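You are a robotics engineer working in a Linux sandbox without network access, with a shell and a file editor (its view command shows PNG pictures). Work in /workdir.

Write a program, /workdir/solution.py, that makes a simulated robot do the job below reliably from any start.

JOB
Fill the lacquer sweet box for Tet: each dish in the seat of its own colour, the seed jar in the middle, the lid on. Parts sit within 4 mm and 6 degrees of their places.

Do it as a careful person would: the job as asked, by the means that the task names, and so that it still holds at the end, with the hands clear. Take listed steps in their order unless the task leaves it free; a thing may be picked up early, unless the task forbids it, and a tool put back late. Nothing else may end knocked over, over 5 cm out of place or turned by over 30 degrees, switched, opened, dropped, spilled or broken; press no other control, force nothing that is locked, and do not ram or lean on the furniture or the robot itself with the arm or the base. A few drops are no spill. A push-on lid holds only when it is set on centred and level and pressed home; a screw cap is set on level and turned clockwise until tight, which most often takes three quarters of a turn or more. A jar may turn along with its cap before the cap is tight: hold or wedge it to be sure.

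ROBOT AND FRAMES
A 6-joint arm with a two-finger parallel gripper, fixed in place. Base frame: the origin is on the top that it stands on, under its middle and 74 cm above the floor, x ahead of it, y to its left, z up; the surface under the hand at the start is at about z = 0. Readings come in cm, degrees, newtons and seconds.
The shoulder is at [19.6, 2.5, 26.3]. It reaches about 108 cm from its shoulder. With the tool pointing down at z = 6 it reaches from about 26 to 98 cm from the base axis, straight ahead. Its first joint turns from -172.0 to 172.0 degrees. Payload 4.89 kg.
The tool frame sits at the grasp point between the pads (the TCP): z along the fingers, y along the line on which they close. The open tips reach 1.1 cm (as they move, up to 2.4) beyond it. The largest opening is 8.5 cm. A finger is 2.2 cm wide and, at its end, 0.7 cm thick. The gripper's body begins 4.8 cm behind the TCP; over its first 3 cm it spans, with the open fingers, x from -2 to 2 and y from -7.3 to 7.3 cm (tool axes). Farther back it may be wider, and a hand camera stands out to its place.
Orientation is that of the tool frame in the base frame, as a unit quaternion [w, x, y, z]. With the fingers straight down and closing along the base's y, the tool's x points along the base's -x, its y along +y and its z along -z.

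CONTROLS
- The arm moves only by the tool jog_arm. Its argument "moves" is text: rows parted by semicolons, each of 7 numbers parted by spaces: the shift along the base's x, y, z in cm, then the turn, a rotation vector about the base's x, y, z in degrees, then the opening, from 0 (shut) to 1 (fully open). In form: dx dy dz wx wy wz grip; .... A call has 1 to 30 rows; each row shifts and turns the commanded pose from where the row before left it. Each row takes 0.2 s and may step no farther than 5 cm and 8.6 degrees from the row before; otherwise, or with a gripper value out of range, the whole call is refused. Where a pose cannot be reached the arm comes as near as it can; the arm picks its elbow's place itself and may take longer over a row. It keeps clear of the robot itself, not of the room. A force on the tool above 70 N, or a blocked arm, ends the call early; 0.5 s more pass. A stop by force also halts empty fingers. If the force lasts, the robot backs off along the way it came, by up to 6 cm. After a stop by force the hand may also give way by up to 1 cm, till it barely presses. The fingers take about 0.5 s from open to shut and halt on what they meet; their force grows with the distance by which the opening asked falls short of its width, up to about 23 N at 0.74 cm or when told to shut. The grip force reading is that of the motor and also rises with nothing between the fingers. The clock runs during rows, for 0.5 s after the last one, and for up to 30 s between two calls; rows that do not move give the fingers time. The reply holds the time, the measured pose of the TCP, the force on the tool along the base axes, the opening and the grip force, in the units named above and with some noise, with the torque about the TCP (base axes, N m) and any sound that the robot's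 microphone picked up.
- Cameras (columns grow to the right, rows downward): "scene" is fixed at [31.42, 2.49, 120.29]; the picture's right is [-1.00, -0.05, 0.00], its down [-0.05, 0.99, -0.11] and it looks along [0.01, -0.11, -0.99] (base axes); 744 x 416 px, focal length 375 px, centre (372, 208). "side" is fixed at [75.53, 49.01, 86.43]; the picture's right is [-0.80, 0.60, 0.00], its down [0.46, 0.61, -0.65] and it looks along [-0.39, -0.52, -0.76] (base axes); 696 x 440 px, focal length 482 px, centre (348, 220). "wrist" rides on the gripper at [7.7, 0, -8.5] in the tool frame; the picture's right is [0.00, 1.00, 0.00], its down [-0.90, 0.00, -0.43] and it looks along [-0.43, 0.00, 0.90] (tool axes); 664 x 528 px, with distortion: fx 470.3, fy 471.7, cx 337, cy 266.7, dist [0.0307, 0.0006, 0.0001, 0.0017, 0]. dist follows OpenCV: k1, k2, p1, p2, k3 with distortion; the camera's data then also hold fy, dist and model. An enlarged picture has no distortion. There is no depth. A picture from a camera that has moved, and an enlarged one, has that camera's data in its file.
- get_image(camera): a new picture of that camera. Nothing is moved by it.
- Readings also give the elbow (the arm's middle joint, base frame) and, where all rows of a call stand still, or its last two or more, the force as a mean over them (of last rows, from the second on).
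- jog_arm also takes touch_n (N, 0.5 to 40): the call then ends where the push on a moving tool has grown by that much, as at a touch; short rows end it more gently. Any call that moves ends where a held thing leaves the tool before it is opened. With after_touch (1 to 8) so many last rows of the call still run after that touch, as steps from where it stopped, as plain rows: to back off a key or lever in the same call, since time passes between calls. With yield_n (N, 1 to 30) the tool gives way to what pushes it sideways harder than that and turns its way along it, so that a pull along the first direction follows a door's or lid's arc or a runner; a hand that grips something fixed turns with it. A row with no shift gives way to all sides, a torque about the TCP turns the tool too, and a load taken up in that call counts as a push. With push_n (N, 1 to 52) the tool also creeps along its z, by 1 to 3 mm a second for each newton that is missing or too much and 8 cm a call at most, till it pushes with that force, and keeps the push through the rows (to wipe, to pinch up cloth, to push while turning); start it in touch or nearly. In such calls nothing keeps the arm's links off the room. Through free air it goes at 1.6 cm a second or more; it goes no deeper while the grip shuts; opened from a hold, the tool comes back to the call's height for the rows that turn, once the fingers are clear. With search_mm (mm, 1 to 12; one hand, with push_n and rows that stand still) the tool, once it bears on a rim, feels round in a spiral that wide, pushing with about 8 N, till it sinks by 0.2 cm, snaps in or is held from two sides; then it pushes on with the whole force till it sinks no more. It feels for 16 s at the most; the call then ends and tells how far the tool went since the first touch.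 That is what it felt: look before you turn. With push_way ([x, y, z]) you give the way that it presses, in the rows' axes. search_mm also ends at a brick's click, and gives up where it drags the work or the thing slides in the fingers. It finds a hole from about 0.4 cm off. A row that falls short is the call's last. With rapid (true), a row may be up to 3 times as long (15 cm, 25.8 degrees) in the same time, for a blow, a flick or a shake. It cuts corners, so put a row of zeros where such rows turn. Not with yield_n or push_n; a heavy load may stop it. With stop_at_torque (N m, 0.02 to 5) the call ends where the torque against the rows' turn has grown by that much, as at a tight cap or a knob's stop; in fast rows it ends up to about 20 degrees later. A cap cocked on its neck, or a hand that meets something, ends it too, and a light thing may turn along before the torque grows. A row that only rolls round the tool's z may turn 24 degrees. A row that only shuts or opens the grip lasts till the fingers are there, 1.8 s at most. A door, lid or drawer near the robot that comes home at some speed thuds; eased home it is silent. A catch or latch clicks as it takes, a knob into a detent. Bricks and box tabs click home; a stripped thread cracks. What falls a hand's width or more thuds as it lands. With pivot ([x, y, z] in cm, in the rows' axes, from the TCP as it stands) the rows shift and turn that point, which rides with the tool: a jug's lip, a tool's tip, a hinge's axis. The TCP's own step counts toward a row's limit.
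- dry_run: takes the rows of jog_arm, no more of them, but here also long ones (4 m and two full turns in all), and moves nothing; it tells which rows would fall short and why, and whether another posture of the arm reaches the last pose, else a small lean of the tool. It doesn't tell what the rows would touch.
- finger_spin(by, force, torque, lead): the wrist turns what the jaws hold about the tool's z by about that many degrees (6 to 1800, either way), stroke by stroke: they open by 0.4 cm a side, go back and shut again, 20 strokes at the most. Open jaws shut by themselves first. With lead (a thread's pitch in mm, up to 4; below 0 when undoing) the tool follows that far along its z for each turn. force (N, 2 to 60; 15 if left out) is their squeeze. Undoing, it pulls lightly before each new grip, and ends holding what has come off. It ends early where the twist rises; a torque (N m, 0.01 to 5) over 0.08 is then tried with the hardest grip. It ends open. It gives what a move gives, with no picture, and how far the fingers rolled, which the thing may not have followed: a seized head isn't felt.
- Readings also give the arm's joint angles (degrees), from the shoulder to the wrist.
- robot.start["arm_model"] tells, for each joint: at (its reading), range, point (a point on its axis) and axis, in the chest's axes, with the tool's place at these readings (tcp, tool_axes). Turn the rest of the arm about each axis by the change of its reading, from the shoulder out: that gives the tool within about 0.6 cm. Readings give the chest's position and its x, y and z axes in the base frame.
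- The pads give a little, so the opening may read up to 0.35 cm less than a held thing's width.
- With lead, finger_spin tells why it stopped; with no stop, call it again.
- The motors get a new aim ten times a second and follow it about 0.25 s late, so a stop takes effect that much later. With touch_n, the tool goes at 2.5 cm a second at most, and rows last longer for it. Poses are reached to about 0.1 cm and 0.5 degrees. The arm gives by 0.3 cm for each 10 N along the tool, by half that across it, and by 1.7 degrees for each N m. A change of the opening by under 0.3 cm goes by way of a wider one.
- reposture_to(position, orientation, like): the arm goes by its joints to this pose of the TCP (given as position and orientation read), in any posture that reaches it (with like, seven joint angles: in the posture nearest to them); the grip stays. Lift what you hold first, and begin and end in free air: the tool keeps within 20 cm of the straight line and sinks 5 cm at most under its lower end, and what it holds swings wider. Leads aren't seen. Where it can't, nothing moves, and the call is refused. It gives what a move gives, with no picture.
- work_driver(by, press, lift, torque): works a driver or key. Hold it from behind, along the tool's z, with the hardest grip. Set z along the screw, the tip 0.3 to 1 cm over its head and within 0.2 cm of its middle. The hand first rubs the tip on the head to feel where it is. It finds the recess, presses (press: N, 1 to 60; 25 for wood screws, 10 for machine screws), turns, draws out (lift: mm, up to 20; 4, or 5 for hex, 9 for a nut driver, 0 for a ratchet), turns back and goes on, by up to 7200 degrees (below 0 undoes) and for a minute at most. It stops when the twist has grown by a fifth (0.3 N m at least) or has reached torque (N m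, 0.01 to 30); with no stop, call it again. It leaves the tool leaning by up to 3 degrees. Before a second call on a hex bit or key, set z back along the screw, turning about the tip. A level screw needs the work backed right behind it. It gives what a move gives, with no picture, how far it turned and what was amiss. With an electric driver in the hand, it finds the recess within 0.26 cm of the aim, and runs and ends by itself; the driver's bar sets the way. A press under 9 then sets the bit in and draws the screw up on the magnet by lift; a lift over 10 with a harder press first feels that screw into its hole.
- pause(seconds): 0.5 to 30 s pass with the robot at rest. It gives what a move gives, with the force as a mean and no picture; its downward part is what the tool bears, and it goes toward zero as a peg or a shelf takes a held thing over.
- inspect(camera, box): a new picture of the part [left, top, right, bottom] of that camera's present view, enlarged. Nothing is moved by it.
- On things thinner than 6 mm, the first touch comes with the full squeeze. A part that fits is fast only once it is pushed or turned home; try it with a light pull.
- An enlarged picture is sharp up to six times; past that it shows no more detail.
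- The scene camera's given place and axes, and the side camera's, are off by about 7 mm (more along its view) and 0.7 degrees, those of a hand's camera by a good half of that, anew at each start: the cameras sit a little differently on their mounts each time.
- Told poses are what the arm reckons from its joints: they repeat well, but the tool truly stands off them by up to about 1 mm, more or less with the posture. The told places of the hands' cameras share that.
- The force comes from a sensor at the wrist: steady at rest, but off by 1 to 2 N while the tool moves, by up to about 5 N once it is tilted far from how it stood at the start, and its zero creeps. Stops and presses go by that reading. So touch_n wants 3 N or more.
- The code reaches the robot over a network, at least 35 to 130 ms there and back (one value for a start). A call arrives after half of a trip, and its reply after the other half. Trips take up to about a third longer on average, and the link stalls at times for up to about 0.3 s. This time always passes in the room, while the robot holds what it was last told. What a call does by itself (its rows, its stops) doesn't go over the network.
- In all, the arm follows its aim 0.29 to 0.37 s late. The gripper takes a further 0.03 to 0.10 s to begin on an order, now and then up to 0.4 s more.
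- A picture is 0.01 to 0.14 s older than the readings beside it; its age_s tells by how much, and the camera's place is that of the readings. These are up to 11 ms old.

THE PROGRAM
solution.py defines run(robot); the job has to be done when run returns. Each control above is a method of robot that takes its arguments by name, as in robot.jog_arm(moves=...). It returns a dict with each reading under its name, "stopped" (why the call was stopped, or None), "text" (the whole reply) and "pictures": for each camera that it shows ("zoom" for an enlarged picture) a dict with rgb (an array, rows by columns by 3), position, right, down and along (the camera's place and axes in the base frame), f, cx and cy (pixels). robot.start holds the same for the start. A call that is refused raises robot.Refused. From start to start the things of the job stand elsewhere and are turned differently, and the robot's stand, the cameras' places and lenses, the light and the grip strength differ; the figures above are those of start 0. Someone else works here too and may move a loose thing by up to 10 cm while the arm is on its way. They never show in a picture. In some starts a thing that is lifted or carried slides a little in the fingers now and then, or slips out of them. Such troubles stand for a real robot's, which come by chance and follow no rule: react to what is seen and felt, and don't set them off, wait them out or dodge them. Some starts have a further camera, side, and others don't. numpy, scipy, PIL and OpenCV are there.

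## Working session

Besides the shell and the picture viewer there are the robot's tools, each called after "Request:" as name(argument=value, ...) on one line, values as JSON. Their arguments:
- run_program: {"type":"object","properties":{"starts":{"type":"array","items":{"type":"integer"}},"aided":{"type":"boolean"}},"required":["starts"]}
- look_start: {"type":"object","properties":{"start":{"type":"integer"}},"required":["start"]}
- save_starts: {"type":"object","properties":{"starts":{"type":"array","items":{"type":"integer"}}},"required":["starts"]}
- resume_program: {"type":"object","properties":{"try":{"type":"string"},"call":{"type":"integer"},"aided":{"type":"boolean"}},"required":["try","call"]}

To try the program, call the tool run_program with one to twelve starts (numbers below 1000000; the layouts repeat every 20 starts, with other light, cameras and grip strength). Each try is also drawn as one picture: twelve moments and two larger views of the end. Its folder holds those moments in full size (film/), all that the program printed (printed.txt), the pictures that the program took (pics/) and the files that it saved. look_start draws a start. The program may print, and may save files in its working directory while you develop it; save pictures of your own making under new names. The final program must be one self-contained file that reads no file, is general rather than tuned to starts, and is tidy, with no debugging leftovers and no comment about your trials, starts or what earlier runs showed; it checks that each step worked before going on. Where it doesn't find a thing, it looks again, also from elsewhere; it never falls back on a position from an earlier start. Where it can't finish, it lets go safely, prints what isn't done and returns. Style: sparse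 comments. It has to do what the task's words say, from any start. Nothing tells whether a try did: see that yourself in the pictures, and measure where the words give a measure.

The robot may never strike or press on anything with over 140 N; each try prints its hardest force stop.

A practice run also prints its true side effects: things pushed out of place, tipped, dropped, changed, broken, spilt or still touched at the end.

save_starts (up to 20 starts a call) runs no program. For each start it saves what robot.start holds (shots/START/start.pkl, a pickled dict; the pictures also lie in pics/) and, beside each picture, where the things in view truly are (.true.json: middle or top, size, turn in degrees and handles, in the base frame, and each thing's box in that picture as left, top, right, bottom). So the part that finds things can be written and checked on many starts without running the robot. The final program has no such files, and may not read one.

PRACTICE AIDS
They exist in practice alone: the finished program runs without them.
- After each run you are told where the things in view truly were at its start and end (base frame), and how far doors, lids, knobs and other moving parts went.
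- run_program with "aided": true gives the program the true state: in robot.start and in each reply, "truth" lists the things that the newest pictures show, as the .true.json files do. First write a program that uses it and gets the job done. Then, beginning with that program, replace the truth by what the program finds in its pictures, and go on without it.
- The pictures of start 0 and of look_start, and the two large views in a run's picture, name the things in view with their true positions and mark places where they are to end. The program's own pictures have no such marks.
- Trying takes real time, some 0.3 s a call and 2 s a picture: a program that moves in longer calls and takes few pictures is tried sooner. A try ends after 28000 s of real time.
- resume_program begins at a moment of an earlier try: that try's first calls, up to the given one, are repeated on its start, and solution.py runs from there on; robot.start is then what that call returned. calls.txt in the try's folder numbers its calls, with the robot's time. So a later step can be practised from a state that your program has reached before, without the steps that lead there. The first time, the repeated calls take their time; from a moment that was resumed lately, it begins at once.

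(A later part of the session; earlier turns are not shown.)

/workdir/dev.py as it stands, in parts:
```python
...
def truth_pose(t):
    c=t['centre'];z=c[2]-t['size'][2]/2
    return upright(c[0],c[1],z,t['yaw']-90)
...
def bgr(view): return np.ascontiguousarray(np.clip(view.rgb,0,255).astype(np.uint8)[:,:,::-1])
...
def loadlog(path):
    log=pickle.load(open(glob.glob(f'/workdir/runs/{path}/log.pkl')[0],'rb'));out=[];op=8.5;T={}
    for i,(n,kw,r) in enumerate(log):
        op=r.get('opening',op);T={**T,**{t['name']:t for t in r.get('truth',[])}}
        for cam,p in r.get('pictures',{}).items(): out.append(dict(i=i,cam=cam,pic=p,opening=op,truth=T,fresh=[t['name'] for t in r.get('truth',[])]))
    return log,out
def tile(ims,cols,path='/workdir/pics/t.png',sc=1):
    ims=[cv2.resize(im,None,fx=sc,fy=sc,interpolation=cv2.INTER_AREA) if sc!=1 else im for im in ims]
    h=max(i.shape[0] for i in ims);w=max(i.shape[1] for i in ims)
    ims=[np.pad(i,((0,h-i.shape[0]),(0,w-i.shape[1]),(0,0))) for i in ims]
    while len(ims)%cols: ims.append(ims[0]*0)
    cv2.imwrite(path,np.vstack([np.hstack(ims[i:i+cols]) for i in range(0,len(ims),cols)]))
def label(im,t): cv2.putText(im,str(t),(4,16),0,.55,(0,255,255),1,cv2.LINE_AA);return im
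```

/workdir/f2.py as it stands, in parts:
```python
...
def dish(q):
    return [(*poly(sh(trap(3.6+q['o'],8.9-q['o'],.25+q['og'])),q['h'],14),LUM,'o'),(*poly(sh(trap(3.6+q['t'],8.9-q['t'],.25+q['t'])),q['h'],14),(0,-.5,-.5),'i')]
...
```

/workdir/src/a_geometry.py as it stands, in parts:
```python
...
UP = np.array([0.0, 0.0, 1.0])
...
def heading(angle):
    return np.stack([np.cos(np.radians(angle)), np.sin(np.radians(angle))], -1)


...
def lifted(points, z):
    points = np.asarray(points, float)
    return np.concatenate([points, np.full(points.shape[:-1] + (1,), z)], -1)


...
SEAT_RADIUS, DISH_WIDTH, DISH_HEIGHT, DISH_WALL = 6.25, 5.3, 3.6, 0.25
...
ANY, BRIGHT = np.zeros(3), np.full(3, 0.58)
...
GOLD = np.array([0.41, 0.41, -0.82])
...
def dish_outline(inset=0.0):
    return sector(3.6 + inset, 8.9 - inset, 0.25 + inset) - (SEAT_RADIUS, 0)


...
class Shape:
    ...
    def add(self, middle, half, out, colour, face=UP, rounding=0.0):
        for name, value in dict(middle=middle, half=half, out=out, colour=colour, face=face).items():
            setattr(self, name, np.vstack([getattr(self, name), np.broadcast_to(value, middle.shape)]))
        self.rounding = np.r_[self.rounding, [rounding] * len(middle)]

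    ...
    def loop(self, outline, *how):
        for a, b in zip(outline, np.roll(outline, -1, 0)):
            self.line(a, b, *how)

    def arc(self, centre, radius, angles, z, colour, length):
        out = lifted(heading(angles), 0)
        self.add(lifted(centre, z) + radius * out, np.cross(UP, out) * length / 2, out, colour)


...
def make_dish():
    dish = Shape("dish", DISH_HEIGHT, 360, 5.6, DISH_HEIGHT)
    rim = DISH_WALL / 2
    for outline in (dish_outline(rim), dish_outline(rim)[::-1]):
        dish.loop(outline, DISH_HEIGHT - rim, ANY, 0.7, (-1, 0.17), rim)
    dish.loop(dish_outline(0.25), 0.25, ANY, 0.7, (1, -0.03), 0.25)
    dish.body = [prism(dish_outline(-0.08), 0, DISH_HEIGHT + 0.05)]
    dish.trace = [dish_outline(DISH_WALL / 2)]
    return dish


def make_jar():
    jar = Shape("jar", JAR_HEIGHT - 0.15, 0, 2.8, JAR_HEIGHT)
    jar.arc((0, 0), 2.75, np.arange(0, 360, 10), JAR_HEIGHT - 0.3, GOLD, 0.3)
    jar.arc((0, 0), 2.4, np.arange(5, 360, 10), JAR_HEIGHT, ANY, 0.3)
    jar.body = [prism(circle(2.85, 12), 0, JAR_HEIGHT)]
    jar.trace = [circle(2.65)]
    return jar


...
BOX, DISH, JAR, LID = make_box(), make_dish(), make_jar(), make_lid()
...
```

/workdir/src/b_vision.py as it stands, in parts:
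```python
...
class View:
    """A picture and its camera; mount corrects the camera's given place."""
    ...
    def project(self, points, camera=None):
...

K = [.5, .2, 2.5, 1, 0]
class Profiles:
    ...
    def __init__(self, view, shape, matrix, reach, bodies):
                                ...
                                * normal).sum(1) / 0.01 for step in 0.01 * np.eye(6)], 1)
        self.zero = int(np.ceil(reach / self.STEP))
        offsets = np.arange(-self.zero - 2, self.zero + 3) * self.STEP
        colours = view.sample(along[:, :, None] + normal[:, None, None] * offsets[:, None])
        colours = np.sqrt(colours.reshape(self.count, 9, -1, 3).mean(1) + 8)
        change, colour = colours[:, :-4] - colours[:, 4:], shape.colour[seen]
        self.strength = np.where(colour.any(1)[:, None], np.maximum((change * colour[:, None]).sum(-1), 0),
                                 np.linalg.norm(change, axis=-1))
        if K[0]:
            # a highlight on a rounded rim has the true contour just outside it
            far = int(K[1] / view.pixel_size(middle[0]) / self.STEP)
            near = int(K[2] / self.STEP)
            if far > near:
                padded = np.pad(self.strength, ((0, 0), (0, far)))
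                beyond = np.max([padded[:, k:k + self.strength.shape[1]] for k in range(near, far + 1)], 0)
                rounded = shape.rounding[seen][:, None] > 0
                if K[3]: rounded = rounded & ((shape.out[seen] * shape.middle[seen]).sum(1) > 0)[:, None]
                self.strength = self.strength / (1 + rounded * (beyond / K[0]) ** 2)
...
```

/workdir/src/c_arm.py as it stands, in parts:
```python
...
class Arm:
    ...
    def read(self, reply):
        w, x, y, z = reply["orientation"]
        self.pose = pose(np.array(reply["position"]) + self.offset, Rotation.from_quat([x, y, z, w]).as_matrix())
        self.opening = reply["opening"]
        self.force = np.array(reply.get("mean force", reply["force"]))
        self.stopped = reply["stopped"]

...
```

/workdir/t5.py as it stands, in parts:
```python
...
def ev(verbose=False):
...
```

View /workdir/pics/t.png

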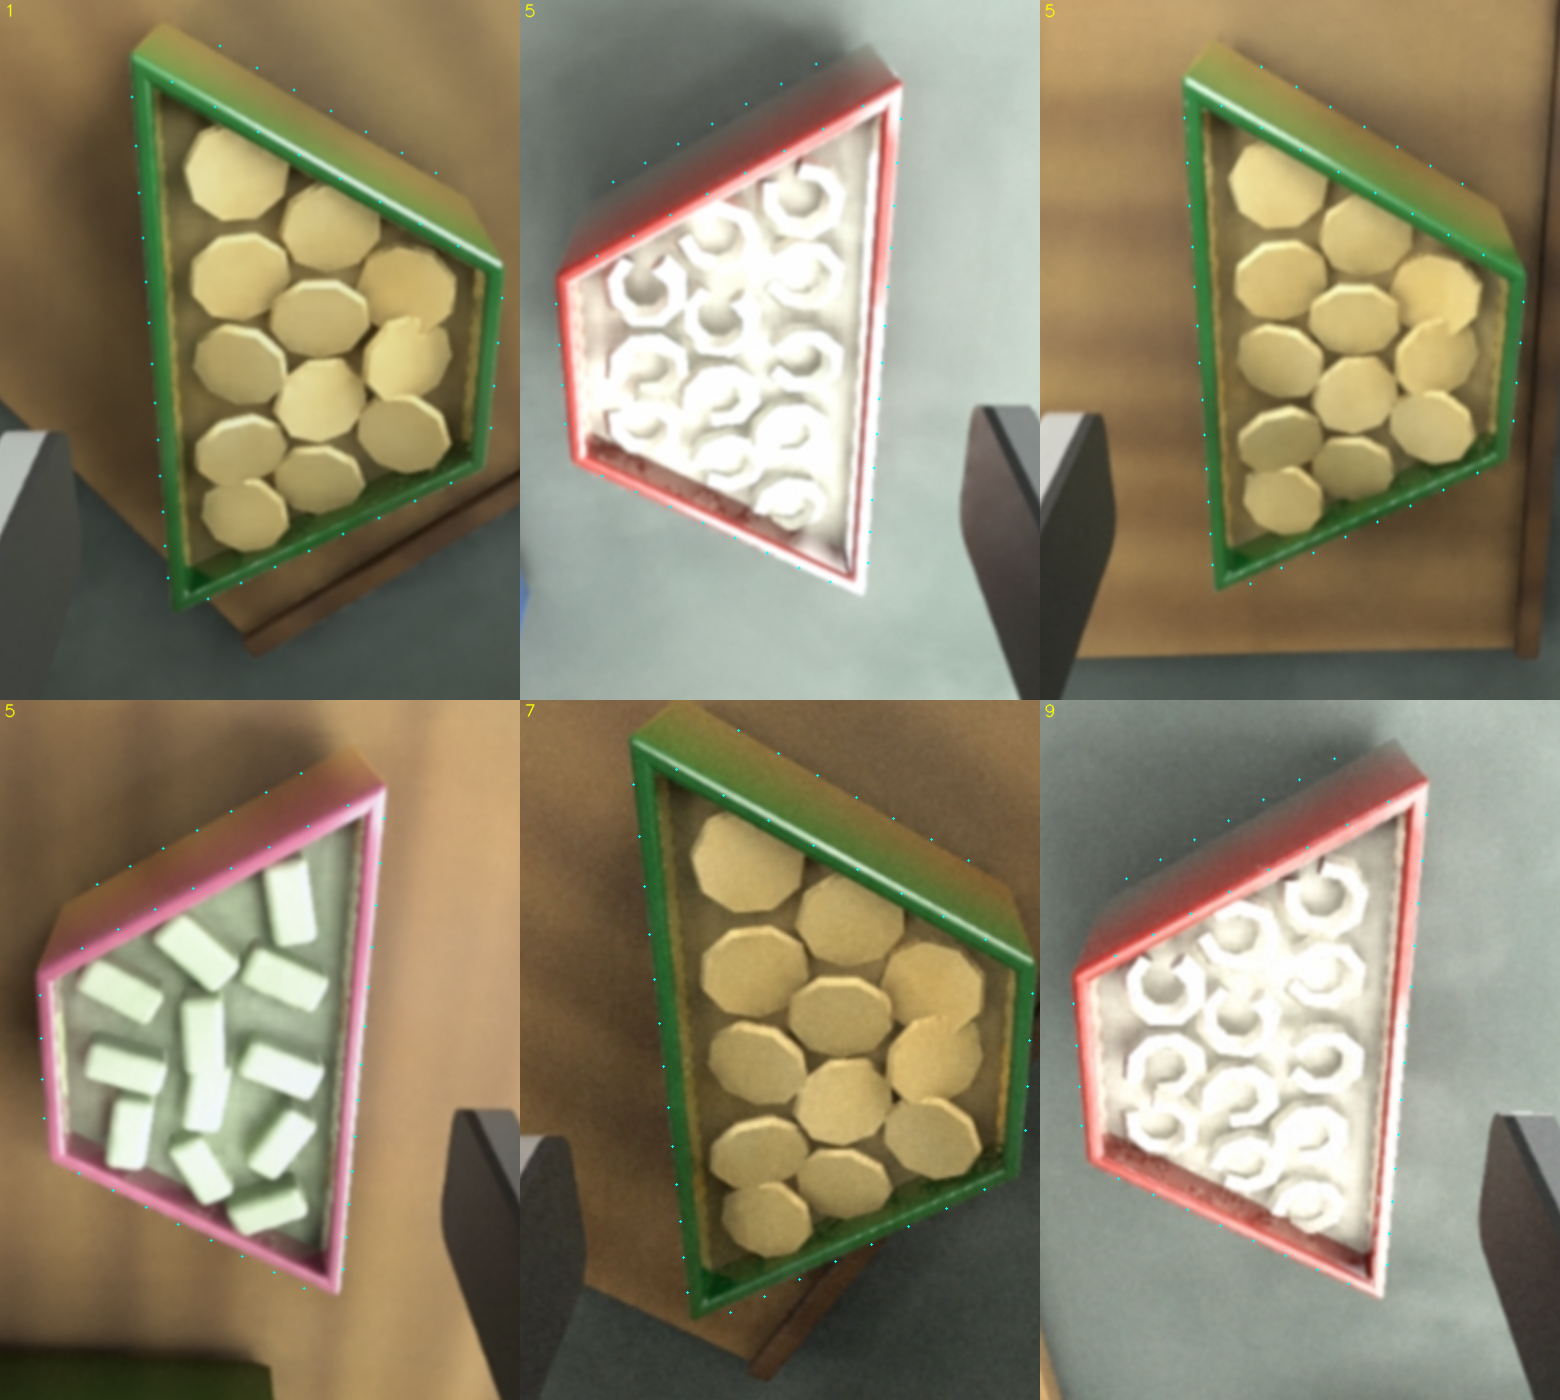

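```bash
cd /workdir && python3 - <<'EOF'
s=open('src/b_vision.py').read()
s=s.replace("""        if K[0]:
""","""        if K[5]: self.strength = np.maximum(self.strength - K[5] * median_filter(self.strength, (1, 41), mode="nearest"), 0)
        if K[0]:
""")
s=s.replace("K = [.5, .2, 2.5, 1, 0]","from scipy.ndimage import median_filter\nK = [.5, .2, 2.5, 1, 0, 0]")
open('src/b_vision.py','w').write(s)
EOF
python3 - <<'EOF'
from t5 import *
import copy
face=DISH.face.copy();foot=DISH.middle[:,2]<1
for k,nofoot in (([.5,.2,2.5,1,0,0],1),([.5,.2,2.5,1,0,1],0),([.5,.2,2.5,1,0,1],1),([.7,.2,2.5,0,0,0],1)):
    DISH.face[:]=face
    if nofoot: DISH.face[foot]=0
    K[:]=k;print(k,nofoot);ev()
EOF
```

```text
[0.5, 0.2, 2.5, 1, 0, 0] 1
   gaze 44 mean [ 0.03 -0.01  0.05  0.06  0.78  0.36  0.91] std [0.16 0.11 0.17 1.62 1.61 0.95 0.09] max [0.33 0.28 0.63 5.72 3.78 3.  ] 0.61
   nearL 13 mean [ 0.02 -0.04  0.1  -0.04 -0.14  0.39  0.83] std [0.06 0.05 0.02 0.49 0.45 0.51 0.08] max [0.17 0.1  0.14 0.94 0.88 1.13] 0.74
   near 30 mean [ 0.06 -0.03  0.07  0.4   1.05  0.52  0.88] std [0.07 0.08 0.07 1.38 1.54 0.51 0.06] max [0.27 0.16 0.23 3.26 3.93 1.27] 0.74
[0.5, 0.2, 2.5, 1, 0, 1] 0
   gaze 44 mean [-0.14  0.07 -0.18  0.61  0.72  0.13  0.73] std [0.23 0.16 0.19 1.85 1.39 1.03 0.13] max [0.69 0.41 0.71 6.96 3.68 3.67] 0.45
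   nearL 13 mean [ 0.03 -0.05  0.03 -0.15 -0.79  0.44  0.78] std [0.06 0.08 0.05 1.23 1.27 0.46 0.11] max [0.17 0.24 0.1  3.7  3.41 1.32] 0.60
   near 30 mean [-0.08 -0.07 -0.22  0.16  1.02  0.56  0.75] std [0.12 0.1  0.28 1.48 1.62 0.53 0.12] max [0.32 0.34 1.07 3.75 4.6  1.72] 0.46
[0.5, 0.2, 2.5, 1, 0, 1] 1
   gaze 44 mean [ 0.01  0.05 -0.13  0.35 -0.04  0.16  0.82] std [0.16 0.14 0.2  1.52 2.37 1.08 0.13] max [0.31 0.38 0.64 6.54 8.05 3.85] 0.47
   nearL 13 mean [ 0.03 -0.05  0.03 -0.15 -0.79  0.44  0.78] std [0.06 0.08 0.05 1.23 1.27 0.46 0.11] max [0.17 0.24 0.1  3.7  3.41 1.32] 0.60
   near 30 mean [ 0.01 -0.04 -0.12  0.39  0.43  0.52  0.8 ] std [0.18 0.11 0.23 1.31 1.97 0.6  0.11] max [0.41 0.31 0.65 3.64 4.79 1.76] 0.56
[0.7, 0.2, 2.5, 0, 0, 0] 1
   gaze 44 mean [-0.08 -0.01 -0.08 -0.01 -0.59  0.44  0.89] std [0.14 0.11 0.15 1.52 1.9  0.91 0.09] max [0.43 0.28 0.62 4.73 5.77 2.15] 0.61
   nearL 13 mean [-0.   -0.04  0.04 -0.12 -0.31  0.39  0.83] std [0.1  0.06 0.16 0.81 0.83 0.47 0.08] max [0.29 0.16 0.49 1.93 1.72 1.07] 0.74
   near 30 mean [ 0.04 -0.05  0.02  0.21 -0.45  0.59  0.89] std [0.06 0.07 0.06 0.91 0.92 0.57 0.07] max [0.18 0.18 0.21 2.72 2.15 1.74] 0.67
```

```bash
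cd /workdir && python3 - <<'EOF'
from dev import *
log,P=loadlog('004_start19')
W=[p for p in P if p['cam']=='wrist']
ims=[label(bgr(View(p['pic'])),p['i']) for p in W[-14:-7:1][1:5]]
for s in (1,9,14,24):
    o=pickle.load(open(f'pics/d{s}.pkl','rb'))
    ob=[b for b in o['obs'] if b['kind']=='gaze' and 'jar' in b['name']][0]
    v=View(ob['pic'],o['mount']);c=v.project(truth_pose(ob['truth']['seed jar'])[:3,3]+3*UP)
    ims.append(cv2.resize(cv2.getRectSubPix(bgr(v),(166,176),tuple(c.tolist())),None,fx=2,fy=2,interpolation=cv2.INTER_CUBIC))
tile([np.hstack(ims[0:2]),np.hstack(ims[2:4]),np.hstack(ims[4:])],1)
EOF
```

```text
(no output)
```

View /workdir/pics/t.png

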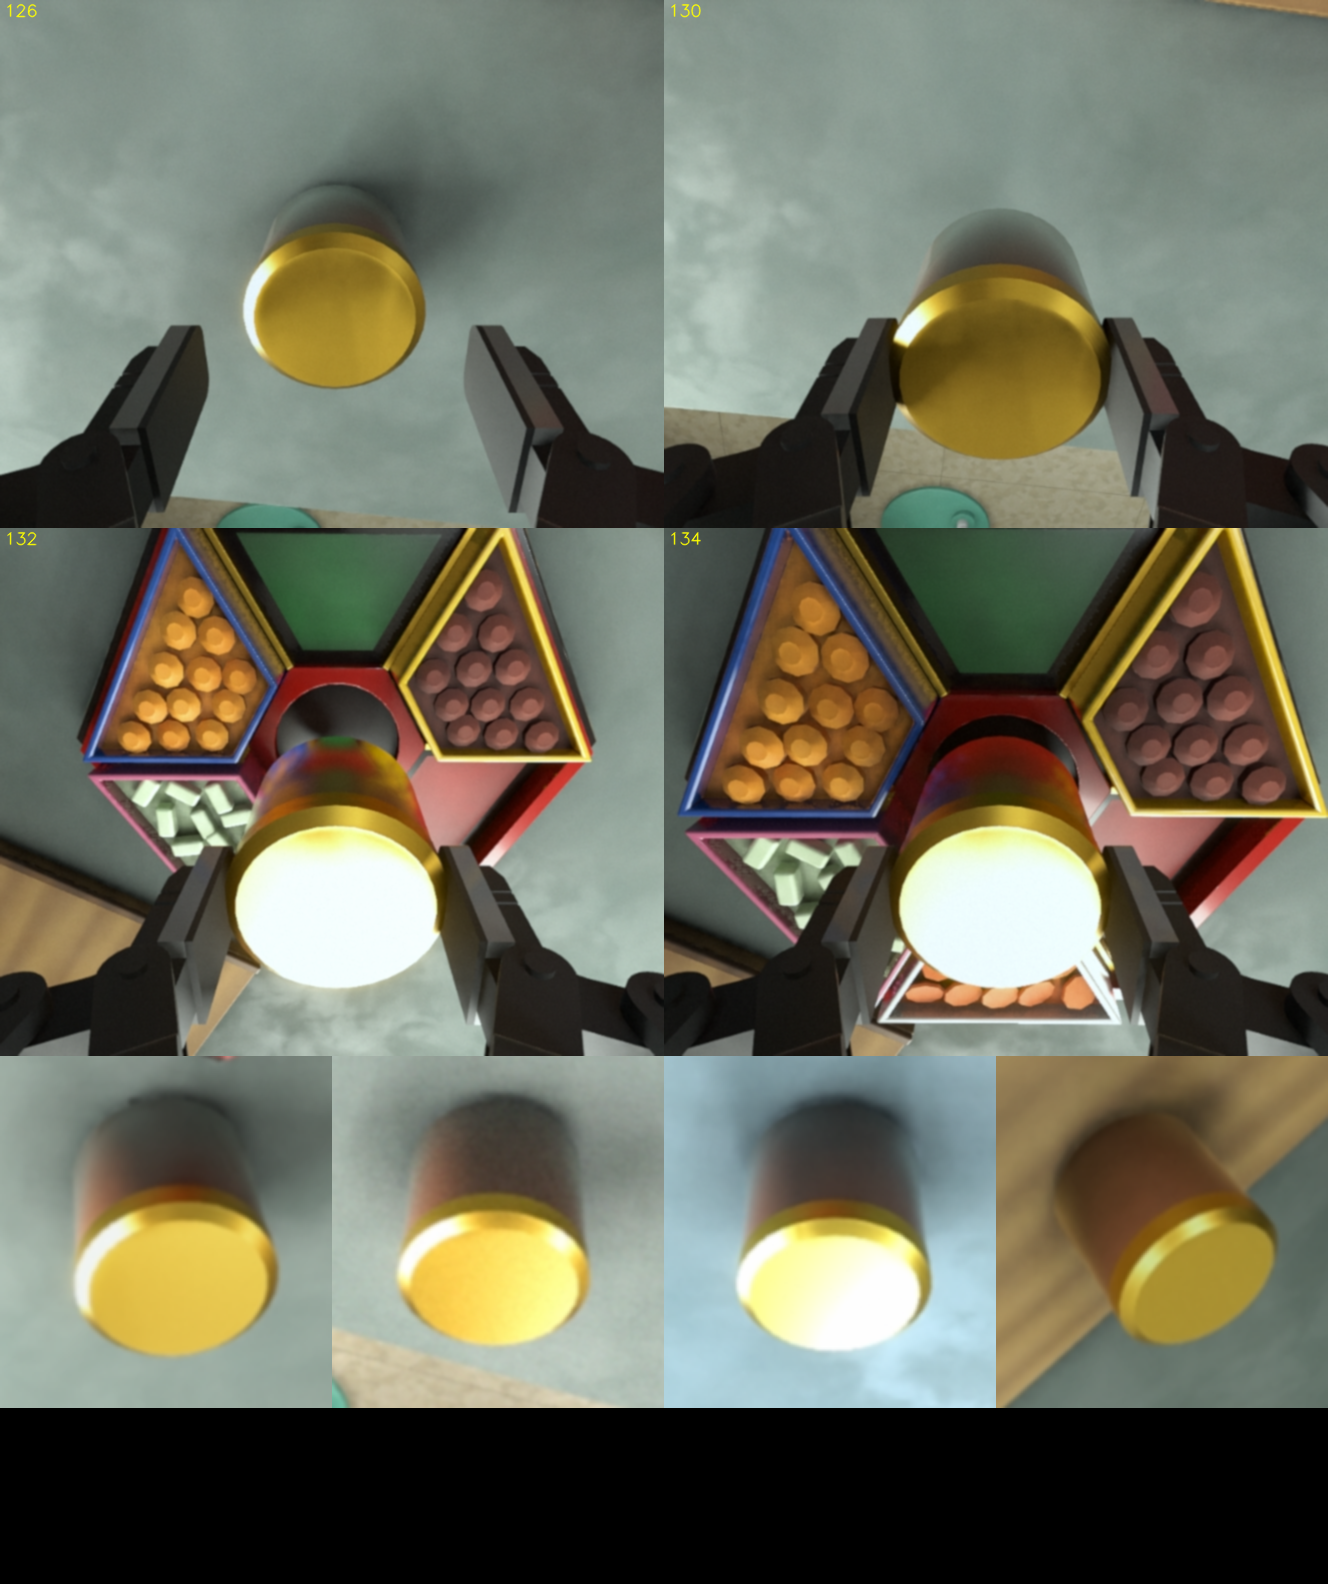

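```bash
cd /workdir && python3 - <<'EOF'
s=open('src/a_geometry.py').read()
old=s[s.index('    rim = DISH_WALL / 2'):s.index('    dish.body =')]
new='''    rim = DISH_WALL / 2
    dish.loop(dish_outline(rim), DISH_HEIGHT - rim, ANY, 0.7, (-1, 0.17), rim)
    dish.loop(dish_outline(rim)[::-1], DISH_HEIGHT - rim, ANY, 0.7, (-1, 0.07), rim)
'''
s=s.replace(old,new)
s=s.replace('''    def arc(self, centre, radius, angles, z, colour, length):
        out = lifted(heading(angles), 0)
        self.add(lifted(centre, z) + radius * out, np.cross(UP, out) * length / 2, out, colour)
''','''    def arc(self, centre, radius, angles, z, colour, length, face=(0, 1)):
        out = lifted(heading(angles), 0)
        self.add(lifted(centre, z) + radius * out, np.cross(UP, out) * length / 2, out, colour,
                 face[0] * out + face[1] * UP)
''')
s=s.replace("JAR_HEIGHT - 0.3, GOLD, 0.3)","JAR_HEIGHT - 0.3, GOLD, 0.3, (0.7, 0.7))")
open('src/a_geometry.py','w').write(s)
EOF
python3 - <<'EOF'
from t5 import *
for k in ([.7,.2,2.5,0,0,0],[.5,.2,2.5,0,0,0],[.7,.17,2.2,0,0,0],[1,.2,2.5,0,0,0],[.7,.2,2.5,0,1,0]):
    K[:]=k;print(k);ev()
EOF
cat > t4.py <<'EOF'
from dev import *
rows=pickle.load(open('/workdir/pics/col.pkl','rb'))
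COLOURS = dict(red=(150, 28, 25), yellow=(200, 160, 25), green=(36, 105, 42), blue=(36, 66, 155), pink=(200, 88, 128), white=(200, 200, 200))
def chroma(rgb):
    return rgb / (np.sum(rgb, -1, keepdims=True) + 1)
def likeness(samples,sig,eps,w):
    pale, warm = (g.ravel()[:, None] for g in np.meshgrid(np.linspace(0, 0.75, 10), np.linspace(0, 0.85, 7) ** w))
    paints = np.array(list(COLOURS.values()))[:, None]
    shades = chroma((paints * (1 - pale) + 200 * pale) * (1 - warm) + warm * np.array([165, 115, 60]))
    gap = np.linalg.norm(chroma(samples)[:, None, None] - shades, axis=-1)
    l=np.log(np.exp(-(gap / sig) ** 2 / 2).mean(-1) + eps).mean(0)
    return l-l.max()
for sig,eps,w in ((.02,.003,2),(.025,.003,2),(.02,.01,2),(.015,.003,2),(.02,.003,3)):
  m=[];pm=[]
  for s in (1,5,7,9,14,15,17,24):
    L=np.zeros((6,6))
    for s2,k,i,c,seats,sup in rows:
        if s2!=s: continue
        l=likeness(c,sig,eps,w); m.append((l[i]-np.delete(l,i).max(),s,k,list(COLOURS)[i],list(COLOURS)[np.argmax(np.where(np.arange(6)==i,-99,l))]))
        if k=='gaze': L[i]=l; S=seats
    pm.append(min(L[i,i]+L[j,j]-L[i,j]-L[j,i] for i in range(6) for j in range(i)))
    L=np.array([likeness(x[None],sig,eps,w) for x in S]); pm.append(min(L[i,i]+L[j,j]-L[i,j]-L[j,i] for i in range(6) for j in range(i)))
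  print(sig,eps,w,[(round(float(a[0]),2),*a[1:]) for a in sorted(m)[:7]],'\n pair dishes',np.array(pm[::2]),'seats',np.array(pm[1::2]))
EOF
python3 t4.py
```

```text
[0.7, 0.2, 2.5, 0, 0, 0]
   gaze 44 mean [-0.07 -0.02 -0.07  0.13 -0.47  0.33  0.89] std [0.14 0.1  0.15 1.46 1.78 0.96 0.1 ] max [0.43 0.25 0.62 4.73 5.77 2.15] 0.61
   nearL 13 mean [-0.01 -0.04  0.05 -0.15 -0.02  0.4   0.93] std [0.1  0.04 0.16 0.62 0.6  0.51 0.04] max [0.29 0.13 0.49 1.51 1.41 1.14] 0.86
   near 30 mean [ 0.04 -0.05  0.02  0.22 -0.46  0.58  0.89] std [0.06 0.07 0.06 0.93 0.9  0.56 0.07] max [0.18 0.18 0.21 2.72 2.15 1.74] 0.67
[0.5, 0.2, 2.5, 0, 0, 0]
   gaze 44 mean [-0.08 -0.02 -0.06  0.26 -0.78  0.26  0.87] std [0.12 0.1  0.13 1.76 1.76 0.88 0.11] max [0.34 0.25 0.49 6.08 5.54 2.08] 0.55
   nearL 13 mean [ 0.02 -0.04  0.11 -0.01 -0.02  0.39  0.94] std [0.07 0.04 0.02 0.49 0.46 0.51 0.04] max [0.17 0.11 0.14 1.15 1.08 1.09] 0.86
   near 30 mean [ 0.06 -0.04  0.04  0.27 -0.71  0.62  0.88] std [0.06 0.08 0.06 0.94 0.74 0.58 0.05] max [0.19 0.19 0.17 2.5  1.9  1.76] 0.74
[0.7, 0.17, 2.2, 0, 0, 0]
   gaze 44 mean [-0.03 -0.01 -0.04  0.14 -0.32  0.31  0.87] std [0.13 0.12 0.15 1.55 1.64 0.96 0.1 ] max [0.36 0.32 0.5  5.39 3.68 2.99] 0.59
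   nearL 13 mean [ 0.02 -0.04  0.12 -0.06  0.03  0.39  0.93] std [0.07 0.05 0.03 0.52 0.59 0.51 0.04] max [0.17 0.13 0.16 1.51 1.57 1.11] 0.85
   near 30 mean [ 0.03 -0.04  0.01  0.36 -0.07  0.58  0.87] std [0.09 0.07 0.12 0.9  1.13 0.51 0.06] max [0.23 0.18 0.39 2.4  2.41 1.51] 0.75
[1, 0.2, 2.5, 0, 0, 0]
   gaze 44 mean [-0.05 -0.01 -0.08  0.18 -0.49  0.21  0.89] std [0.14 0.1  0.15 1.35 1.71 0.94 0.1 ] max [0.42 0.25 0.64 4.2  4.23 2.88] 0.62
   nearL 13 mean [-0.01 -0.04  0.03 -0.15  0.01  0.43  0.93] std [0.1  0.05 0.15 0.72 0.59 0.45 0.05] max [0.29 0.14 0.5  1.94 1.4  1.13] 0.79
   near 30 mean [-0.01 -0.05 -0.06  0.34  0.1   0.57  0.91] std [0.14 0.08 0.18 1.12 1.43 0.49 0.06] max [0.43 0.24 0.62 3.41 2.96 1.29] 0.75
[0.7, 0.2, 2.5, 0, 1, 0]
   gaze 44 mean [-0.06 -0.01 -0.07  0.17 -0.49  0.27  0.88] std [0.14 0.1  0.15 1.47 1.8  1.02 0.1 ] max [0.43 0.22 0.62 4.82 5.84 2.25] 0.61
   nearL 13 mean [ 0.01 -0.04  0.09 -0.07 -0.03  0.39  0.94] std [0.07 0.04 0.02 0.5  0.56 0.51 0.04] max [0.17 0.13 0.12 1.41 1.43 1.14] 0.87
   near 30 mean [ 0.03 -0.05  0.01  0.21 -0.43  0.58  0.89] std [0.08 0.07 0.09 0.91 0.91 0.55 0.06] max [0.22 0.19 0.35 2.69 2.18 1.73] 0.74
0.02 0.003 2 [(-2.7, 1, 'gaze', 'red', 'white'), (-0.76, 1, 'near', 'red', 'white'), (-0.45, 7, 'gaze', 'pink', 'red'), (-0.34, 9, 'gaze', 'red', 'white'), (-0.34, 7, 'near', 'red', 'white'), (-0.31, 5, 'gaze', 'red', 'white'), (-0.11, 14, 'gaze', 'white', 'blue')] 
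 pair dishes [0.76 1.85 0.5  2.07 3.21 2.81 3.27 2.19] seats [3.44 1.73 4.08 2.8  0.08 4.7  4.5  3.91]
0.025 0.003 2 [(-2.48, 1, 'gaze', 'red', 'white'), (-0.74, 1, 'near', 'red', 'white'), (-0.44, 7, 'gaze', 'pink', 'red'), (-0.15, 7, 'near', 'red', 'white'), (-0.15, 5, 'near', 'red', 'pink'), (-0.1, 9, 'gaze', 'red', 'white'), (0.01, 9, 'near', 'red', 'pink')] 
 pair dishes [0.37 1.77 0.66 1.95 3.15 2.78 3.11 2.08] seats [3.78 1.32 3.15 2.85 1.26 4.74 4.54 3.05]
0.02 0.01 2 [(-2.21, 1, 'gaze', 'red', 'white'), (-0.75, 1, 'near', 'red', 'white'), (-0.6, 9, 'gaze', 'red', 'white'), (-0.59, 5, 'gaze', 'red', 'white'), (-0.49, 7, 'near', 'red', 'white'), (-0.4, 24, 'gaze', 'red', 'white'), (-0.13, 7, 'gaze', 'pink', 'red')] 
 pair dishes [0.87 1.4  0.41 1.58 2.16 2.05 2.19 1.64] seats [ 2.29  1.41  3.34  1.72 -0.26  3.5   3.29  2.79]
0.015 0.003 2 [(-2.68, 1, 'gaze', 'red', 'white'), (-0.71, 1, 'near', 'red', 'white'), (-0.66, 5, 'gaze', 'red', 'white'), (-0.63, 9, 'gaze', 'red', 'white'), (-0.54, 7, 'near', 'red', 'white'), (-0.33, 24, 'gaze', 'red', 'white'), (-0.32, 14, 'gaze', 'white', 'blue')] 
 pair dishes [1.38 2.04 0.57 2.3  2.57 2.83 2.94 2.15] seats [ 3.01  2.27  4.53  1.76 -1.31  4.56  4.25  3.51]
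0.02 0.003 3 [(-2.66, 1, 'gaze', 'red', 'white'), (-0.65, 7, 'gaze', 'pink', 'red'), (-0.56, 1, 'near', 'red', 'white'), (-0.35, 7, 'near', 'red', 'white'), (-0.21, 5, 'gaze', 'red', 'white'), (-0.16, 9, 'gaze', 'red', 'white'), (0.05, 24, 'gaze', 'red', 'white')] 
 pair dishes [0.54 1.64 0.38 1.94 3.29 2.58 3.24 2.02] seats [3.68 2.16 4.45 3.54 0.89 5.42 5.23 4.38]
```

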